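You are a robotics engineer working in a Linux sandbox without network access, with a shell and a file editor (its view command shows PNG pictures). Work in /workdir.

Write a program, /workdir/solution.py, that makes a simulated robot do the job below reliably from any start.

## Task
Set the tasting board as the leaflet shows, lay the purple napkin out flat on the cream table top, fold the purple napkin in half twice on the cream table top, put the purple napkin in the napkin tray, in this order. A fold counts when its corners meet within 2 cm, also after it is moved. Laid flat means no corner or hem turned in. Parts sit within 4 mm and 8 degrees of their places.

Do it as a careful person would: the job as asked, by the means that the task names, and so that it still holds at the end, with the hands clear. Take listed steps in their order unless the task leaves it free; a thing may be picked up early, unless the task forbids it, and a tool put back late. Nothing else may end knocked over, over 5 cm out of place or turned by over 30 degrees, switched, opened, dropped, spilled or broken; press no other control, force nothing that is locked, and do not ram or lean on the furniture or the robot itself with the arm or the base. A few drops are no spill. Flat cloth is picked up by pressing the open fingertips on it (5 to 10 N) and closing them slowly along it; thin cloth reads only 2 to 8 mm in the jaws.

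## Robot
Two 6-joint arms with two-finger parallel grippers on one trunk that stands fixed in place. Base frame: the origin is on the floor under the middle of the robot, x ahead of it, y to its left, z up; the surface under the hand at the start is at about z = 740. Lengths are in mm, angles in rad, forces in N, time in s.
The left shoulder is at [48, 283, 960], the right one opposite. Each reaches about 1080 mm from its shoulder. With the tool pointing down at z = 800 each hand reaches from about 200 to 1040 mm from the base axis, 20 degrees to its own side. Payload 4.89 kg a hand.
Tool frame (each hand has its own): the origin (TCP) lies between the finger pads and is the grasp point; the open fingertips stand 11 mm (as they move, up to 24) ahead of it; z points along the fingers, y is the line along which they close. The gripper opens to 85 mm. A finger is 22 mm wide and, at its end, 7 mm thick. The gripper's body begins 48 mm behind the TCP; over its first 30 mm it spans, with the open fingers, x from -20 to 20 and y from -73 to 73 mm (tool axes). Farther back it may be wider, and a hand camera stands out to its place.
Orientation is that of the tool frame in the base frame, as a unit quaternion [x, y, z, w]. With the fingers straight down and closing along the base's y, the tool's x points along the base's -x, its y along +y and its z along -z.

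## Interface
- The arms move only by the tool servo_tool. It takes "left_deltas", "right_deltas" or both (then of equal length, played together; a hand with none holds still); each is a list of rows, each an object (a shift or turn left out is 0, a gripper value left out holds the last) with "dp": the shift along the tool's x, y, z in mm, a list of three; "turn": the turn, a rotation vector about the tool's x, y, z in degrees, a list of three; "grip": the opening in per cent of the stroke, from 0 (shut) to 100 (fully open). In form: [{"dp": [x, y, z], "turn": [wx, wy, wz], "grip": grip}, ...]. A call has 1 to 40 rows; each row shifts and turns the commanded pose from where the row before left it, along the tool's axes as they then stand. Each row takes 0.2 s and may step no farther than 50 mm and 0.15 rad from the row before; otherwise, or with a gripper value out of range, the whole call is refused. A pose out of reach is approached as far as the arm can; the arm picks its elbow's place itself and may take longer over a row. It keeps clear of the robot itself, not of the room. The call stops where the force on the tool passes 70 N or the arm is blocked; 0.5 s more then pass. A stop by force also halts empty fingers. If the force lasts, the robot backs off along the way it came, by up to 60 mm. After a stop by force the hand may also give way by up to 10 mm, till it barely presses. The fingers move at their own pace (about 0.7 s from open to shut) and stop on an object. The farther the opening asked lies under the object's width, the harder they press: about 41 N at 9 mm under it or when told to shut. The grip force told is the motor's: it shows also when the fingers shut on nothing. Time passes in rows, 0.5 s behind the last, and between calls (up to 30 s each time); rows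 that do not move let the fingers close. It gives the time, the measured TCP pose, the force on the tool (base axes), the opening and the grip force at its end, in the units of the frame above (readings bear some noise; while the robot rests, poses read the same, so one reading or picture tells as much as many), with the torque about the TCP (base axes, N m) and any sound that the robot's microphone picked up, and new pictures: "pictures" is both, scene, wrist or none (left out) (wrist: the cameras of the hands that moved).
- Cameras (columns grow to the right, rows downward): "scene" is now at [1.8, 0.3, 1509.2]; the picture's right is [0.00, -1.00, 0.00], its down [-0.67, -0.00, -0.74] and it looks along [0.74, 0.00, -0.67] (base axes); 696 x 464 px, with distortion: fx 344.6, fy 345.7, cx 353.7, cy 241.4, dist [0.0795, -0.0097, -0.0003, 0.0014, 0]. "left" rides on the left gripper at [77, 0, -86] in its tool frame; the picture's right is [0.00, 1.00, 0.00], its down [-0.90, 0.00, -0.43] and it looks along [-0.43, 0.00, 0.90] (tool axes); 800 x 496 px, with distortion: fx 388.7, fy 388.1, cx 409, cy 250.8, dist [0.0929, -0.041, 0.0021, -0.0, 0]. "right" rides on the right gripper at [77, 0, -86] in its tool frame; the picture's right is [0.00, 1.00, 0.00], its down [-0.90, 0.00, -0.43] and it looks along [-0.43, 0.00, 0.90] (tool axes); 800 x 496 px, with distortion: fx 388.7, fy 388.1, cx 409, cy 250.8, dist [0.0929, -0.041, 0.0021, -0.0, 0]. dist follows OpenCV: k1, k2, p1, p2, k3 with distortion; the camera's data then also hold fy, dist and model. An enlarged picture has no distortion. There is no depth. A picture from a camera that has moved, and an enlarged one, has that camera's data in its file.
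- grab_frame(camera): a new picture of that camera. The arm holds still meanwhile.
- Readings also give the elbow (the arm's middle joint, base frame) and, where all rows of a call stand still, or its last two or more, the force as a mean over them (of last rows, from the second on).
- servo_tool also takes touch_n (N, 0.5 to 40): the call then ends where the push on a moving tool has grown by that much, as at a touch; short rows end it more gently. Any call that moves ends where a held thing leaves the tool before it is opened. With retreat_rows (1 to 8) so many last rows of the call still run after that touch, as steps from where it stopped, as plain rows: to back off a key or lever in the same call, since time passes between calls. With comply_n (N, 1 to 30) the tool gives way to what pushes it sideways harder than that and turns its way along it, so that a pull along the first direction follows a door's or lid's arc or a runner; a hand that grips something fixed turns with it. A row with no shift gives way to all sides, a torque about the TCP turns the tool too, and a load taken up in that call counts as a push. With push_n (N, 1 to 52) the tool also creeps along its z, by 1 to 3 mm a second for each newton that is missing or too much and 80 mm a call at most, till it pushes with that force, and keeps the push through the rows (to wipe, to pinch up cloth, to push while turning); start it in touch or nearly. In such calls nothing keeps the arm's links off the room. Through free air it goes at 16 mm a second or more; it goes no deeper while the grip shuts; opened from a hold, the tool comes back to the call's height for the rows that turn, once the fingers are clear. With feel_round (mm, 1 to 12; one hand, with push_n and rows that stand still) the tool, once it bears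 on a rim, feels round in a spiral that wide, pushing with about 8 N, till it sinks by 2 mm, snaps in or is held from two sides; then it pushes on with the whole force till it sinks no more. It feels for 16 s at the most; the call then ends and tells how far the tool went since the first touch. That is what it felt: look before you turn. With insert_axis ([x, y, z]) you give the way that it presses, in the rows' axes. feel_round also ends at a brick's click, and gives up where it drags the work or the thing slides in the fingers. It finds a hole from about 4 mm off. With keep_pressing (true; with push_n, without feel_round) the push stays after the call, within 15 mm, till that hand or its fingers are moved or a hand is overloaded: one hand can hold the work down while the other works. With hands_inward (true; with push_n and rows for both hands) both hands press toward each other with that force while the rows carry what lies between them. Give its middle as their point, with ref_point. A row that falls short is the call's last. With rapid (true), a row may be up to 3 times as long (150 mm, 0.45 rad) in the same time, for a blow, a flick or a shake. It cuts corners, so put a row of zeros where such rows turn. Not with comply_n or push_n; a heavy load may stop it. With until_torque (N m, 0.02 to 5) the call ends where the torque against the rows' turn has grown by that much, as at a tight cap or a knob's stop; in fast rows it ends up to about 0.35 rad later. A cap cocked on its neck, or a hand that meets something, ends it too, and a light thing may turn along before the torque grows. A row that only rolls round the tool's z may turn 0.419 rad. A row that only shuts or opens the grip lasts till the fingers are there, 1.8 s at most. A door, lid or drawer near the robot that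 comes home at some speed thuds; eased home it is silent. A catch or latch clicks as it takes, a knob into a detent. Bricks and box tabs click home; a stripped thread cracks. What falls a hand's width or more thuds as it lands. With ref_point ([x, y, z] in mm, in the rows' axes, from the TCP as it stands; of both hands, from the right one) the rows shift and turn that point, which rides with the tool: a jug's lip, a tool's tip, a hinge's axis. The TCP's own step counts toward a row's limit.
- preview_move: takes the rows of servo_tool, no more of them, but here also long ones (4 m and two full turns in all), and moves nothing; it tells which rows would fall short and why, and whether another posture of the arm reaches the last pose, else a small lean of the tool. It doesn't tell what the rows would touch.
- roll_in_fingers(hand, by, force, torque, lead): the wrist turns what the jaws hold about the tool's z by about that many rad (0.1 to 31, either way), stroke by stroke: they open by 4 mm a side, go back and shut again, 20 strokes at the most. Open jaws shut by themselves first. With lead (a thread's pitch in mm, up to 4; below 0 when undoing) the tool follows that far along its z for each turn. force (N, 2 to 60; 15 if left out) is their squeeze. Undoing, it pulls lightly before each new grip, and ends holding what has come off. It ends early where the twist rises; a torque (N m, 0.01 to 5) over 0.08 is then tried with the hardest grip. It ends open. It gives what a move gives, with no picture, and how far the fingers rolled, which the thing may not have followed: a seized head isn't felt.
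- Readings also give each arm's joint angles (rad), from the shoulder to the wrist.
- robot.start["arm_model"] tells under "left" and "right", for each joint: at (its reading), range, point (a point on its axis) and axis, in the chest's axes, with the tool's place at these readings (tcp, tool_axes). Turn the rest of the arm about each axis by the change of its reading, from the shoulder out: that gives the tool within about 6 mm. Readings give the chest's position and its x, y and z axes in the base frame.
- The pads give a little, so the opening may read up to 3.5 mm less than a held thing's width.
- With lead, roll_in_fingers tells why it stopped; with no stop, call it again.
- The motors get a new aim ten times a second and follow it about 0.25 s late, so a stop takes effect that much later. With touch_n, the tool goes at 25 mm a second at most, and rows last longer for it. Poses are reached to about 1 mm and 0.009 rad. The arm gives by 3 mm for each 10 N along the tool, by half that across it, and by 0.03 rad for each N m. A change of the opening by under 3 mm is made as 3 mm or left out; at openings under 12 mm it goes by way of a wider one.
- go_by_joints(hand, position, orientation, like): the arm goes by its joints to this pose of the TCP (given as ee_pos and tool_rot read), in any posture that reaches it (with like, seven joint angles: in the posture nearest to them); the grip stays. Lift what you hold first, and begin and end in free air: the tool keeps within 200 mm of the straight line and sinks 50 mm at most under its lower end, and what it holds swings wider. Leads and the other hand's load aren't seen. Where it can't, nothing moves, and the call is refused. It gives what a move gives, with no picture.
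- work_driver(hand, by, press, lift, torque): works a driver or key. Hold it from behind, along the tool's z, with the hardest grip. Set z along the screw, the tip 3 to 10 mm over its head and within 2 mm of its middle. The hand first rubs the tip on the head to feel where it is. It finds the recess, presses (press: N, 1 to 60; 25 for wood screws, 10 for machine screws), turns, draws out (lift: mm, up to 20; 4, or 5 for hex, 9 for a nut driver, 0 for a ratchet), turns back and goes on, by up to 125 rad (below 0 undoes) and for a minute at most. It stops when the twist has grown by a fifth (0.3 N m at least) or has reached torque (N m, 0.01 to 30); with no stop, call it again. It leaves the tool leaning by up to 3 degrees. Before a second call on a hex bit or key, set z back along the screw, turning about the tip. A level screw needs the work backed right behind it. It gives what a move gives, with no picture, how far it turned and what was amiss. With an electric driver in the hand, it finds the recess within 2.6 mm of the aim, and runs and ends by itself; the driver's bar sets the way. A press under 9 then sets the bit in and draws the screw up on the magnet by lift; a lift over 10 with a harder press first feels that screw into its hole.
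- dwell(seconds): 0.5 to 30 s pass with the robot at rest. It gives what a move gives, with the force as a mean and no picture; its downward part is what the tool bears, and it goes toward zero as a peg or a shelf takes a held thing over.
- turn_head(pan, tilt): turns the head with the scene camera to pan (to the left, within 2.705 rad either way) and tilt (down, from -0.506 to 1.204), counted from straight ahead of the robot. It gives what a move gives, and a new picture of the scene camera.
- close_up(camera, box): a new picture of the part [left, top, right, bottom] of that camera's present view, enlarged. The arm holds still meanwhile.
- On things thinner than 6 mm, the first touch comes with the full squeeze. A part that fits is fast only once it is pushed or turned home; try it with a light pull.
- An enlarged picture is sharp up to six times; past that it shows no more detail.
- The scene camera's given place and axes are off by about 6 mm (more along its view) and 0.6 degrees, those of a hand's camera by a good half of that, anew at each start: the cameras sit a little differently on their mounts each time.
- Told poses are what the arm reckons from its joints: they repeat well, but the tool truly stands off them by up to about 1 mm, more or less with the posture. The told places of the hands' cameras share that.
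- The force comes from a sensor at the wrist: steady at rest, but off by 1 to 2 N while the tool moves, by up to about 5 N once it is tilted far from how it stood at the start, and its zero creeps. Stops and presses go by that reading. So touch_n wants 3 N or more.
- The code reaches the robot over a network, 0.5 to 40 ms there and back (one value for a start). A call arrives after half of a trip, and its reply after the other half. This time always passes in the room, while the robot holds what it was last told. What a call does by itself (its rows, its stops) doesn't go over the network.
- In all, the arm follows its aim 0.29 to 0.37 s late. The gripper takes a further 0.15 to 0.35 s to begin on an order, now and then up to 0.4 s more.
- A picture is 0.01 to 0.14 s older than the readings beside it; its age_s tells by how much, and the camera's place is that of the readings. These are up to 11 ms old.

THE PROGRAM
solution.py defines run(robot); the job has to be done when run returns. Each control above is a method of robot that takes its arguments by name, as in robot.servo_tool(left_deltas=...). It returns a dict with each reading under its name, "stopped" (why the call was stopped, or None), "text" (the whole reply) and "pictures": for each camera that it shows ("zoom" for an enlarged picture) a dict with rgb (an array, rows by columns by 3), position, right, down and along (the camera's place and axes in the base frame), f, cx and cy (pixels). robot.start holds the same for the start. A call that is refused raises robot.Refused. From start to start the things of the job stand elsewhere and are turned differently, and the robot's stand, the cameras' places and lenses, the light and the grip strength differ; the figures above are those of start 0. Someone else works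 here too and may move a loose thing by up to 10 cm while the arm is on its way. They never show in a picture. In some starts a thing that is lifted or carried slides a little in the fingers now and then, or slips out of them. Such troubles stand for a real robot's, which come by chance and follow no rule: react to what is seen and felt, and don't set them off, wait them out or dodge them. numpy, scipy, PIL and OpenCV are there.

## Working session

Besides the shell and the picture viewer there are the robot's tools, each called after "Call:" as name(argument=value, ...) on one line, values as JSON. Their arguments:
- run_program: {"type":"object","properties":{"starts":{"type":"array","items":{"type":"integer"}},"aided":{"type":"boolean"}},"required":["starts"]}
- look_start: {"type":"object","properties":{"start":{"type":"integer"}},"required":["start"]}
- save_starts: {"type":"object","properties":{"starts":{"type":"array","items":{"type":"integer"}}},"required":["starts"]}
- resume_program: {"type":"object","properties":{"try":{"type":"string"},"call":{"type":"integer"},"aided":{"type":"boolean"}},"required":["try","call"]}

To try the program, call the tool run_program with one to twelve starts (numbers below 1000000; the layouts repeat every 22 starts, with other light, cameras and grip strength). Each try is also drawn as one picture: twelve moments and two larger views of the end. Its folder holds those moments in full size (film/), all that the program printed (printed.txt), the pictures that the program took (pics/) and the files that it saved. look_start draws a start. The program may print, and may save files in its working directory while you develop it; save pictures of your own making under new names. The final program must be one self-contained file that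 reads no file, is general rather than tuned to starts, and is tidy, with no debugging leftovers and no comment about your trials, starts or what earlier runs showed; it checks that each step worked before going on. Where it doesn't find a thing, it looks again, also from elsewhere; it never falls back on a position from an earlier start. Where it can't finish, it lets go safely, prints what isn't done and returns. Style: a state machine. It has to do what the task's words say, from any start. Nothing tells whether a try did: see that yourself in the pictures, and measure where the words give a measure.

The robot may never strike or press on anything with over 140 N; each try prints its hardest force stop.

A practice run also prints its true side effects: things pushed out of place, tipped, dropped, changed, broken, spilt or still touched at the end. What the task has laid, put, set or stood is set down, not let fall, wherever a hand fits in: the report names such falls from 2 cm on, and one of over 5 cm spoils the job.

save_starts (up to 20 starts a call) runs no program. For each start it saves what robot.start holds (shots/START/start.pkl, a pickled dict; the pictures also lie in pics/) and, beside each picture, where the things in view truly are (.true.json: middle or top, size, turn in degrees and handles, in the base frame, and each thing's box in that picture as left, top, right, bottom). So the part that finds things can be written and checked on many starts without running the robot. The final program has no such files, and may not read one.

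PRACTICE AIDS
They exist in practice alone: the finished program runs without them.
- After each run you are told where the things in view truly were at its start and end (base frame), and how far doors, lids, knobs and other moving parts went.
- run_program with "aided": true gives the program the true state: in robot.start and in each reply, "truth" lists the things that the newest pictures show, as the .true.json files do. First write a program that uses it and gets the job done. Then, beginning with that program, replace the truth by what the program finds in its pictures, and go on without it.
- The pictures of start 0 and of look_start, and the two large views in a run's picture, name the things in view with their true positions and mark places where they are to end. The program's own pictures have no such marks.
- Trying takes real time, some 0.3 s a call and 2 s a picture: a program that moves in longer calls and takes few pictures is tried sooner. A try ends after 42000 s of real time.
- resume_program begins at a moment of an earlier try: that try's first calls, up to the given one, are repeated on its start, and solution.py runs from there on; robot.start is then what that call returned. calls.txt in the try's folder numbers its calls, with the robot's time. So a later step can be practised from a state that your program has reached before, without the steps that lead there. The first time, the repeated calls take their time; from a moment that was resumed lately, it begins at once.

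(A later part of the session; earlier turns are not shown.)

Call:
run_program(starts=[17,39,61,83,105,127,149,171,193,215], aided=true)

```text
start 17: the program ran to its end; ended at 161 s after 72 calls; force stops 0; side effects: none; picture: runs/016_start17/film.png
truly, at the start (base frame, mm): tasting board middle [1011.0, -95.0, 751.0], turned 77.0 degrees; tasting cup middle [771.0, -143.0, 759.0], turned 41.0 degrees; name sign middle [864.0, -375.0, 778.0], turned -96.0 degrees; tasting cup middle [661.0, -147.0, 759.0], turned -89.0 degrees; name sign middle [858.0, -434.0, 778.0], turned -96.0 degrees; tasting cup middle [695.0, -418.0, 759.0], turned -67.0 degrees; name sign middle [876.0, -255.0, 778.0], turned -96.0 degrees; tasting cup middle [656.0, -278.0, 759.0], turned 145.0 degrees; name sign middle [870.0, -315.0, 778.0], turned -96.0 degrees; purple napkin middle [732.0, 56.0, 756.0], its own corners [[836.0, 76.0, 741.0], [828.0, -16.0, 741.0], [683.0, -28.0, 742.0], [718.0, 160.0, 741.0]], 35% lying open; cream table top top [860.0, 0.0, 740.0], turned -90.0 degrees; napkin tray top [768.0, 345.0, 745.0], turned -82.0 degrees; sign holder middle [867.0, -345.0, 748.0], turned -96.0 degrees; napkin tray middle [768.0, 345.0, 750.0], turned -82.0 degrees
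truly, at the end (base frame, mm): tasting board middle [1011.0, -95.0, 751.0], turned 77.0 degrees; tasting cup middle [771.0, -143.0, 759.0], turned 41.0 degrees; tasting cup middle [661.0, -147.0, 759.0], turned -89.0 degrees; tasting cup middle [656.0, -278.0, 759.0], turned 145.0 degrees; purple napkin middle [689.0, 59.0, 741.0], its own corners [[838.0, 14.0, 752.0], [573.0, -11.0, 742.0], [555.0, -19.0, 735.0], [840.0, 12.0, 746.0]], 49% lying open; cream table top top [860.0, 0.0, 740.0], turned -90.0 degrees; napkin tray middle [768.0, 345.0, 750.0], turned -82.0 degrees
26 0 12 3 0: flat 0.95 [288, 279, 287, 281] f1 [0, 3, 6] [18, 13, -6] fx [0, 2, 7] [15, 14, -2]

start 39: the program ran to its end; ended at 197 s after 84 calls; force stops 0; side effects: none; picture: runs/016_start39/film.png
truly, at the start (base frame, mm): tasting board middle [1011.0, -95.0, 751.0], turned 77.0 degrees; tasting cup middle [771.0, -144.0, 759.0], turned 41.0 degrees; name sign middle [864.0, -375.0, 778.0], turned -96.0 degrees; tasting cup middle [661.0, -147.0, 759.0], turned -89.0 degrees; name sign middle [857.0, -435.0, 778.0], turned -96.0 degrees; tasting cup middle [694.0, -418.0, 759.0], turned -67.0 degrees; name sign middle [876.0, -256.0, 778.0], turned -96.0 degrees; tasting cup middle [656.0, -278.0, 759.0], turned 145.0 degrees; name sign middle [870.0, -315.0, 778.0], turned -96.0 degrees; purple napkin middle [732.0, 55.0, 756.0], its own corners [[836.0, 75.0, 741.0], [828.0, -16.0, 741.0], [683.0, -28.0, 742.0], [718.0, 160.0, 741.0]], 35% lying open; cream table top top [860.0, 0.0, 740.0], turned -90.0 degrees; napkin tray top [768.0, 344.0, 745.0], turned -82.0 degrees; sign holder middle [867.0, -345.0, 748.0], turned -96.0 degrees
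truly, at the end (base frame, mm): tasting board middle [1011.0, -95.0, 751.0], turned 77.0 degrees; tasting cup middle [771.0, -144.0, 759.0], turned 41.0 degrees; name sign middle [864.0, -375.0, 778.0], turned -96.0 degrees; tasting cup middle [661.0, -147.0, 759.0], turned -89.0 degrees; name sign middle [857.0, -435.0, 778.0], turned -96.0 degrees; tasting cup middle [694.0, -418.0, 759.0], turned -67.0 degrees; name sign middle [876.0, -256.0, 778.0], turned -96.0 degrees; tasting cup middle [656.0, -278.0, 759.0], turned 145.0 degrees; name sign middle [870.0, -315.0, 778.0], turned -96.0 degrees; purple napkin middle [787.0, 344.0, 752.0], its own corners [[796.0, 238.0, 768.0], [725.0, 295.0, 746.0], [708.0, 300.0, 746.0], [761.0, 265.0, 746.0]], 31% lying open; cream table top top [860.0, 0.0, 740.0], turned -90.0 degrees; napkin tray top [768.0, 344.0, 745.0], turned -82.0 degrees; napkin tray middle [768.0, 344.0, 750.0], turned -82.0 degrees; sign holder middle [867.0, -345.0, 748.0], turned -96.0 degrees
26 2 12 3 1: flat 0.97 [286, 283, 291, 285] f1 [5, 3, -1] [20, 6, 2] fx [6, 4, -2] [18, 7, 2] f2 [[1, -19, 0], [6, -3, 2], [2, -6, 0], [-10, 27, -2]] st [[48, -36, 16], [-22, 20, -6], [-40, 26, -6], [14, -10, -6]]

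start 61: the program ran to its end; ended at 167 s after 69 calls; force stops 0; side effects: none; picture: runs/016_start61/film.png
truly, at the start (base frame, mm): tasting board middle [1011.0, -95.0, 751.0], turned 77.0 degrees; tasting cup middle [771.0, -144.0, 759.0], turned 41.0 degrees; name sign middle [864.0, -375.0, 778.0], turned -96.0 degrees; tasting cup middle [661.0, -147.0, 759.0], turned -89.0 degrees; name sign middle [857.0, -435.0, 778.0], turned -96.0 degrees; tasting cup middle [694.0, -418.0, 759.0], turned -67.0 degrees; name sign middle [876.0, -256.0, 778.0], turned -96.0 degrees; tasting cup middle [656.0, -278.0, 759.0], turned 145.0 degrees; name sign middle [870.0, -315.0, 778.0], turned -96.0 degrees; purple napkin middle [732.0, 55.0, 756.0], its own corners [[836.0, 75.0, 741.0], [828.0, -16.0, 741.0], [683.0, -28.0, 742.0], [718.0, 160.0, 741.0]], 35% lying open; cream table top top [860.0, 0.0, 740.0], turned -90.0 degrees; napkin tray top [768.0, 344.0, 745.0], turned -82.0 degrees; sign holder middle [867.0, -345.0, 748.0], turned -96.0 degrees
truly, at the end (base frame, mm): tasting board middle [1011.0, -95.0, 751.0], turned 77.0 degrees; tasting cup middle [771.0, -144.0, 759.0], turned 41.0 degrees; name sign middle [864.0, -375.0, 778.0], turned -96.0 degrees; tasting cup middle [661.0, -147.0, 759.0], turned -89.0 degrees; name sign middle [857.0, -435.0, 778.0], turned -96.0 degrees; tasting cup middle [694.0, -418.0, 759.0], turned -67.0 degrees; name sign middle [876.0, -256.0, 778.0], turned -96.0 degrees; tasting cup middle [656.0, -278.0, 759.0], turned 145.0 degrees; name sign middle [870.0, -315.0, 778.0], turned -96.0 degrees; purple napkin middle [783.0, -38.0, 744.0], its own corners [[715.0, -88.0, 742.0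], [709.0, -83.0, 744.0], [695.0, -95.0, 741.0], [700.0, -68.0, 741.0]], 27% lying open; cream table top top [860.0, 0.0, 740.0], turned -90.0 degrees; sign holder middle [867.0, -345.0, 748.0], turned -96.0 degrees
26 0 16 3 1: flat 0.96 [289, 280, 291, 282] f1 [-13, 4, -3] [14, 10, -7] fx [-11, 5, -1] [16, 13, -4] f2 [[10, -4, 3], [4, 1, 4], [-8, -12, -3], [-6, 15, -3]]

start 83: the program ran to its end; ended at 153 s after 65 calls; force stops 0; side effects: none; picture: runs/016_start83/film.png
truly, at the start (base frame, mm): tasting board middle [1011.0, -95.0, 751.0], turned 77.0 degrees; tasting cup middle [771.0, -144.0, 759.0], turned 41.0 degrees; name sign middle [864.0, -375.0, 778.0], turned -96.0 degrees; tasting cup middle [661.0, -147.0, 759.0], turned -89.0 degrees; name sign middle [857.0, -435.0, 778.0], turned -96.0 degrees; tasting cup middle [694.0, -418.0, 759.0], turned -67.0 degrees; name sign middle [876.0, -256.0, 778.0], turned -96.0 degrees; tasting cup middle [656.0, -278.0, 759.0], turned 145.0 degrees; name sign middle [870.0, -315.0, 778.0], turned -96.0 degrees; purple napkin middle [732.0, 55.0, 756.0], its own corners [[836.0, 75.0, 741.0], [828.0, -16.0, 741.0], [683.0, -28.0, 742.0], [718.0, 160.0, 741.0]], 35% lying open; cream table top top [860.0, 0.0, 740.0], turned -90.0 degrees; napkin tray top [768.0, 344.0, 745.0], turned -82.0 degrees; sign holder middle [867.0, -345.0, 748.0], turned -96.0 degrees; napkin tray middle [768.0, 344.0, 750.0], turned -82.0 degrees
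truly, at the end (base frame, mm): tasting board middle [1011.0, -95.0, 751.0], turned 77.0 degrees; tasting cup middle [771.0, -144.0, 759.0], turned 41.0 degrees; name sign middle [864.0, -375.0, 778.0], turned -96.0 degrees; tasting cup middle [661.0, -147.0, 759.0], turned -89.0 degrees; name sign middle [857.0, -435.0, 778.0], turned -96.0 degrees; tasting cup middle [694.0, -418.0, 759.0], turned -67.0 degrees; name sign middle [876.0, -256.0, 778.0], turned -96.0 degrees; tasting cup middle [656.0, -278.0, 759.0], turned 145.0 degrees; name sign middle [870.0, -315.0, 778.0], turned -96.0 degrees; purple napkin middle [792.0, 1.0, 744.0], its own corners [[734.0, -82.0, 741.0], [732.0, -59.0, 743.0], [728.0, -62.0, 741.0], [718.0, -26.0, 741.0]], 28% lying open; cream table top top [860.0, 0.0, 740.0], turned -90.0 degrees; napkin tray top [768.0, 344.0, 745.0], turned -82.0 degrees; napkin tray middle [768.0, 344.0, 750.0], turned -82.0 degrees; sign holder middle [867.0, -345.0, 748.0], turned -96.0 degrees
26 3 16 6 0: flat 0.96 [288, 279, 288, 280] f1 [-16, 10, 12] [14, 6, 1] fx [4, 3, 0] [12, 4, 1] f2 [[6, -25, 0], [4, -2, 2], [0, -5, 0], [-10, 31, 0]]

start 105: the program ran to its end; ended at 146 s after 64 calls; force stops 0; side effects: none; picture: runs/016_start105/film.png
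truly, at the start (base frame, mm): tasting board middle [1011.0, -95.0, 751.0], turned 77.0 degrees; tasting cup middle [771.0, -143.0, 759.0], turned 41.0 degrees; name sign middle [864.0, -375.0, 778.0], turned -96.0 degrees; tasting cup middle [661.0, -147.0, 759.0], turned -89.0 degrees; name sign middle [858.0, -434.0, 778.0], turned -96.0 degrees; tasting cup middle [695.0, -418.0, 759.0], turned -67.0 degrees; name sign middle [876.0, -255.0, 778.0], turned -96.0 degrees; tasting cup middle [656.0, -278.0, 759.0], turned 145.0 degrees; name sign middle [870.0, -315.0, 778.0], turned -96.0 degrees; purple napkin middle [732.0, 56.0, 756.0], its own corners [[836.0, 76.0, 741.0], [828.0, -16.0, 741.0], [683.0, -28.0, 742.0], [718.0, 160.0, 741.0]], 35% lying open; cream table top top [860.0, 0.0, 740.0], turned -90.0 degrees; napkin tray top [768.0, 345.0, 745.0], turned -82.0 degrees; napkin tray middle [768.0, 345.0, 750.0], turned -82.0 degrees
truly, at the end (base frame, mm): tasting board middle [1011.0, -95.0, 751.0], turned 77.0 degrees; tasting cup middle [771.0, -143.0, 759.0], turned 41.0 degrees; name sign middle [864.0, -375.0, 778.0], turned -96.0 degrees; tasting cup middle [661.0, -147.0, 759.0], turned -89.0 degrees; tasting cup middle [656.0, -278.0, 759.0], turned 145.0 degrees; name sign middle [870.0, -315.0, 778.0], turned -96.0 degrees; purple napkin middle [690.0, 48.0, 741.0], its own corners [[840.0, -7.0, 746.0], [590.0, 12.0, 748.0], [562.0, -28.0, 738.0], [841.0, -7.0, 745.0]], 48% lying open; cream table top top [860.0, 0.0, 740.0], turned -90.0 degrees; napkin tray top [768.0, 345.0, 745.0], turned -82.0 degrees; napkin tray middle [768.0, 345.0, 750.0], turned -82.0 degrees
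32 0 12 6 0: flat 0.96 [290, 275, 291, 283] f1 [-13, 0, -1] [20, 24, -11] fx [-1, 0, 1] [14, 28, -7]

start 127: the program ran to its end; ended at 180 s after 72 calls; force stops 0; side effects: none; picture: runs/016_start127/film.png
truly, at the start (base frame, mm): tasting board middle [1011.0, -95.0, 751.0], turned 77.0 degrees; tasting cup middle [771.0, -144.0, 759.0], turned 41.0 degrees; name sign middle [864.0, -375.0, 778.0], turned -96.0 degrees; tasting cup middle [661.0, -147.0, 759.0], turned -89.0 degrees; name sign middle [857.0, -435.0, 778.0], turned -96.0 degrees; tasting cup middle [694.0, -418.0, 759.0], turned -67.0 degrees; name sign middle [876.0, -256.0, 778.0], turned -96.0 degrees; tasting cup middle [656.0, -278.0, 759.0], turned 145.0 degrees; name sign middle [870.0, -315.0, 778.0], turned -96.0 degrees; purple napkin middle [732.0, 55.0, 756.0], its own corners [[836.0, 75.0, 741.0], [828.0, -16.0, 741.0], [683.0, -28.0, 742.0], [718.0, 160.0, 741.0]], 35% lying open; cream table top top [860.0, 0.0, 740.0], turned -90.0 degrees; napkin tray top [768.0, 344.0, 745.0], turned -82.0 degrees; napkin tray middle [768.0, 344.0, 750.0], turned -82.0 degrees
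truly, at the end (base frame, mm): tasting board middle [1011.0, -95.0, 751.0], turned 77.0 degrees; tasting cup middle [771.0, -144.0, 759.0], turned 41.0 degrees; name sign middle [864.0, -375.0, 778.0], turned -96.0 degrees; tasting cup middle [661.0, -147.0, 759.0], turned -89.0 degrees; name sign middle [857.0, -435.0, 778.0], turned -96.0 degrees; tasting cup middle [694.0, -418.0, 759.0], turned -67.0 degrees; name sign middle [876.0, -256.0, 778.0], turned -96.0 degrees; tasting cup middle [656.0, -278.0, 759.0], turned 145.0 degrees; name sign middle [870.0, -315.0, 778.0], turned -96.0 degrees; purple napkin middle [745.0, 315.0, 751.0], its own corners [[708.0, 240.0, 747.0], [704.0, 251.0, 747.0], [697.0, 255.0, 746.0], [683.0, 273.0, 753.0]], 25% lying open; cream table top top [860.0, 0.0, 740.0], turned -90.0 degrees; napkin tray top [768.0, 344.0, 745.0], turned -82.0 degrees; napkin tray middle [768.0, 344.0, 750.0], turned -82.0 degrees; sign holder middle [867.0, -345.0, 748.0], turned -96.0 degrees
32 2 16 3 0: flat 0.97 [287, 284, 289, 283] f1 [-7, 4, 1] [14, 16, -2] fx [-2, 3, 1] [11, 11, 0] f2 [[4, -20, 1], [4, -2, 2], [0, -4, -1], [-10, 26, -1]] st [[10, -15, -1], [6, -4, -1], [-1, 0, -2], [-15, 18, 5]]

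start 149: the program ran to its end; ended at 96 s after 33 calls; force stops 0; side effects: tasting napkin on the floor; picture: runs/016_start149/film.png
truly, at the start (base frame, mm): tasting board middle [1011.0, -95.0, 751.0], turned 77.0 degrees; tasting cup middle [771.0, -143.0, 759.0], turned 41.0 degrees; name sign middle [864.0, -375.0, 778.0], turned -96.0 degrees; tasting cup middle [661.0, -147.0, 759.0], turned -89.0 degrees; name sign middle [858.0, -434.0, 778.0], turned -96.0 degrees; tasting cup middle [695.0, -418.0, 759.0], turned -67.0 degrees; name sign middle [876.0, -255.0, 778.0], turned -96.0 degrees; tasting cup middle [656.0, -278.0, 759.0], turned 145.0 degrees; name sign middle [870.0, -315.0, 778.0], turned -96.0 degrees; purple napkin middle [732.0, 56.0, 756.0], its own corners [[836.0, 76.0, 741.0], [828.0, -16.0, 741.0], [683.0, -28.0, 742.0], [718.0, 160.0, 741.0]], 35% lying open; cream table top top [860.0, 0.0, 740.0], turned -90.0 degrees; napkin tray top [768.0, 345.0, 745.0], turned -82.0 degrees; sign holder middle [867.0, -345.0, 748.0], turned -96.0 degrees; napkin tray middle [768.0, 345.0, 750.0], turned -82.0 degrees
truly, at the end (base frame, mm): tasting board middle [1011.0, -95.0, 751.0], turned 77.0 degrees; tasting cup middle [771.0, -143.0, 759.0], turned 41.0 degrees; name sign middle [864.0, -375.0, 778.0], turned -96.0 degrees; tasting cup middle [661.0, -147.0, 759.0], turned -89.0 degrees; name sign middle [858.0, -434.0, 778.0], turned -96.0 degrees; tasting cup middle [695.0, -418.0, 759.0], turned -67.0 degrees; name sign middle [876.0, -255.0, 778.0], turned -96.0 degrees; tasting cup middle [656.0, -278.0, 759.0], turned 145.0 degrees; name sign middle [870.0, -315.0, 778.0], turned -96.0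 degrees; purple napkin middle [293.0, 155.0, 13.0], its own corners [[338.0, 49.0, 16.0], [253.0, 82.0, 1.0], [241.0, 262.0, 12.0], [327.0, 110.0, 1.0]], 26% lying open; cream table top top [860.0, 0.0, 740.0], turned -90.0 degrees; napkin tray top [768.0, 345.0, 745.0], turned -82.0 degrees; napkin tray middle [768.0, 345.0, 750.0], turned -82.0 degrees; sign holder middle [867.0, -345.0, 748.0], turned -96.0 degrees
32 0 16 6 1: flat 0.94 [288, 254, 290, 283] f1 [11, -61, 15] [12, -180, -11]

start 171: the program ran to its end; ended at 100 s after 39 calls; force stops 0; side effects: none; picture: runs/016_start171/film.png
truly, at the start (base frame, mm): tasting board middle [1011.0, -95.0, 751.0], turned 77.0 degrees; tasting cup middle [771.0, -143.0, 759.0], turned 41.0 degrees; name sign middle [864.0, -375.0, 778.0], turned -96.0 degrees; tasting cup middle [661.0, -147.0, 759.0], turned -89.0 degrees; name sign middle [858.0, -434.0, 778.0], turned -96.0 degrees; tasting cup middle [695.0, -418.0, 759.0], turned -67.0 degrees; name sign middle [876.0, -255.0, 778.0], turned -96.0 degrees; tasting cup middle [656.0, -278.0, 759.0], turned 145.0 degrees; name sign middle [870.0, -315.0, 778.0], turned -96.0 degrees; purple napkin middle [732.0, 56.0, 756.0], its own corners [[836.0, 76.0, 741.0], [828.0, -16.0, 741.0], [683.0, -28.0, 742.0], [718.0, 160.0, 741.0]], 35% lying open; cream table top top [860.0, 0.0, 740.0], turned -90.0 degrees; napkin tray top [768.0, 345.0, 745.0], turned -82.0 degrees; napkin tray middle [768.0, 345.0, 750.0], turned -82.0 degrees; sign holder middle [867.0, -345.0, 748.0], turned -96.0 degrees
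truly, at the end (base frame, mm): tasting board middle [1011.0, -95.0, 751.0], turned 77.0 degrees; tasting cup middle [771.0, -143.0, 759.0], turned 41.0 degrees; name sign middle [864.0, -375.0, 778.0], turned -96.0 degrees; tasting cup middle [661.0, -147.0, 759.0], turned -89.0 degrees; name sign middle [858.0, -434.0, 778.0], turned -96.0 degrees; tasting cup middle [695.0, -418.0, 759.0], turned -67.0 degrees; name sign middle [876.0, -255.0, 778.0], turned -96.0 degrees; tasting cup middle [656.0, -278.0, 759.0], turned 145.0 degrees; name sign middle [870.0, -315.0, 778.0], turned -96.0 degrees; purple napkin middle [704.0, 110.0, 742.0], its own corners [[838.0, 57.0, 757.0], [589.0, 78.0, 741.0], [559.0, 38.0, 755.0], [854.0, 51.0, 741.0]], 50% lying open; cream table top top [860.0, 0.0, 740.0], turned -90.0 degrees; napkin tray top [768.0, 345.0, 745.0], turned -82.0 degrees; napkin tray middle [768.0, 345.0, 750.0], turned -82.0 degrees; sign holder middle [867.0, -345.0, 748.0], turned -96.0 degrees
32 3 12 6 1: flat 0.93 [290, 249, 283, 272] f1 [-16, 6, 16] [30, 40, -14]

start 193: the program ran to its end; ended at 190 s after 80 calls; force stops 0; side effects: none; picture: runs/016_start193/film.png
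truly, at the start (base frame, mm): tasting board middle [1011.0, -95.0, 751.0], turned 77.0 degrees; tasting cup middle [771.0, -143.0, 759.0], turned 41.0 degrees; name sign middle [864.0, -375.0, 778.0], turned -96.0 degrees; tasting cup middle [661.0, -147.0, 759.0], turned -89.0 degrees; name sign middle [858.0, -434.0, 778.0], turned -96.0 degrees; tasting cup middle [695.0, -418.0, 759.0], turned -67.0 degrees; name sign middle [876.0, -255.0, 778.0], turned -96.0 degrees; tasting cup middle [656.0, -278.0, 759.0], turned 145.0 degrees; name sign middle [870.0, -315.0, 778.0], turned -96.0 degrees; purple napkin middle [732.0, 56.0, 756.0], its own corners [[836.0, 76.0, 741.0], [828.0, -16.0, 741.0], [683.0, -28.0, 742.0], [718.0, 160.0, 741.0]], 35% lying open; cream table top top [860.0, 0.0, 740.0], turned -90.0 degrees; napkin tray top [768.0, 345.0, 745.0], turned -82.0 degrees; napkin tray middle [768.0, 345.0, 750.0], turned -82.0 degrees; sign holder middle [867.0, -345.0, 748.0], turned -96.0 degrees
truly, at the end (base frame, mm): tasting board middle [1011.0, -95.0, 751.0], turned 77.0 degrees; tasting cup middle [771.0, -143.0, 759.0], turned 41.0 degrees; name sign middle [864.0, -375.0, 778.0], turned -96.0 degrees; tasting cup middle [661.0, -147.0, 759.0], turned -89.0 degrees; name sign middle [858.0, -434.0, 778.0], turned -96.0 degrees; tasting cup middle [695.0, -418.0, 759.0], turned -67.0 degrees; name sign middle [876.0, -255.0, 778.0], turned -96.0 degrees; tasting cup middle [656.0, -278.0, 759.0], turned 145.0 degrees; name sign middle [870.0, -315.0, 778.0], turned -96.0 degrees; purple napkin middle [754.0, 323.0, 754.0], its own corners [[756.0, 243.0, 746.0], [705.0, 243.0, 760.0], [701.0, 254.0, 746.0], [686.0, 268.0, 746.0]],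 28% lying open; cream table top top [860.0, 0.0, 740.0], turned -90.0 degrees; napkin tray top [768.0, 345.0, 745.0], turned -82.0 degrees; napkin tray middle [768.0, 345.0, 750.0], turned -82.0 degrees; sign holder middle [867.0, -345.0, 748.0], turned -96.0 degrees
22 0 16 3 0: flat 0.94 [289, 266, 288, 275] f1 [-4, 0, 6] [14, 10, -8] fx [-4, 0, 6] [14, 12, -3] f2 [[12, -17, -2], [4, -3, 3], [1, -5, -2], [-16, 25, 1]] st [[44, -9, -4], [-7, -9, 10], [-11, 2, -4], [-26, 16, -4]]

start 215: the program ran to its end; ended at 174 s after 73 calls; force stops 0; side effects: none; picture: runs/016_start215/film.png
truly, at the start (base frame, mm): tasting board middle [1011.0, -95.0, 751.0], turned 77.0 degrees; tasting cup middle [771.0, -143.0, 759.0], turned 41.0 degrees; name sign middle [864.0, -375.0, 778.0], turned -96.0 degrees; tasting cup middle [661.0, -147.0, 759.0], turned -89.0 degrees; name sign middle [858.0, -434.0, 778.0], turned -96.0 degrees; tasting cup middle [695.0, -418.0, 759.0], turned -67.0 degrees; name sign middle [876.0, -255.0, 778.0], turned -96.0 degrees; tasting cup middle [656.0, -278.0, 759.0], turned 145.0 degrees; name sign middle [870.0, -315.0, 778.0], turned -96.0 degrees; purple napkin middle [732.0, 56.0, 756.0], its own corners [[836.0, 76.0, 741.0], [828.0, -16.0, 741.0], [683.0, -28.0, 742.0], [718.0, 160.0, 741.0]], 35% lying open; cream table top top [860.0, 0.0, 740.0], turned -90.0 degrees; napkin tray top [768.0, 345.0, 745.0], turned -82.0 degrees; napkin tray middle [768.0, 345.0, 750.0], turned -82.0 degrees; sign holder middle [867.0, -345.0, 748.0], turned -96.0 degrees
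truly, at the end (base frame, mm): tasting board middle [1011.0, -95.0, 751.0], turned 77.0 degrees; tasting cup middle [771.0, -143.0, 759.0], turned 41.0 degrees; name sign middle [864.0, -375.0, 778.0], turned -96.0 degrees; tasting cup middle [661.0, -147.0, 759.0], turned -89.0 degrees; name sign middle [858.0, -434.0, 778.0], turned -96.0 degrees; tasting cup middle [695.0, -418.0, 759.0], turned -67.0 degrees; name sign middle [876.0, -255.0, 778.0], turned -96.0 degrees; tasting cup middle [656.0, -278.0, 759.0], turned 145.0 degrees; name sign middle [870.0, -315.0, 778.0], turned -96.0 degrees; purple napkin middle [793.0, 2.0, 745.0], its own corners [[739.0, -88.0, 741.0], [744.0, -56.0, 744.0], [734.0, -62.0, 744.0], [721.0, -30.0, 741.0]], 28% lying open; cream table top top [860.0, 0.0, 740.0], turned -90.0 degrees; napkin tray top [768.0, 345.0, 745.0], turned -82.0 degrees; napkin tray middle [768.0, 345.0, 750.0], turned -82.0 degrees; sign holder middle [867.0, -345.0, 748.0], turned -96.0 degrees
22 2 16 6 1: flat 0.97 [286, 278, 290, 285] f1 [-3, 5, 5] [18, 16, -1] fx [1, 4, 4] [11, 10, 4] f2 [[4, -29, -2], [10, 3, 2], [0, -3, 2], [-14, 29, -2]]
```

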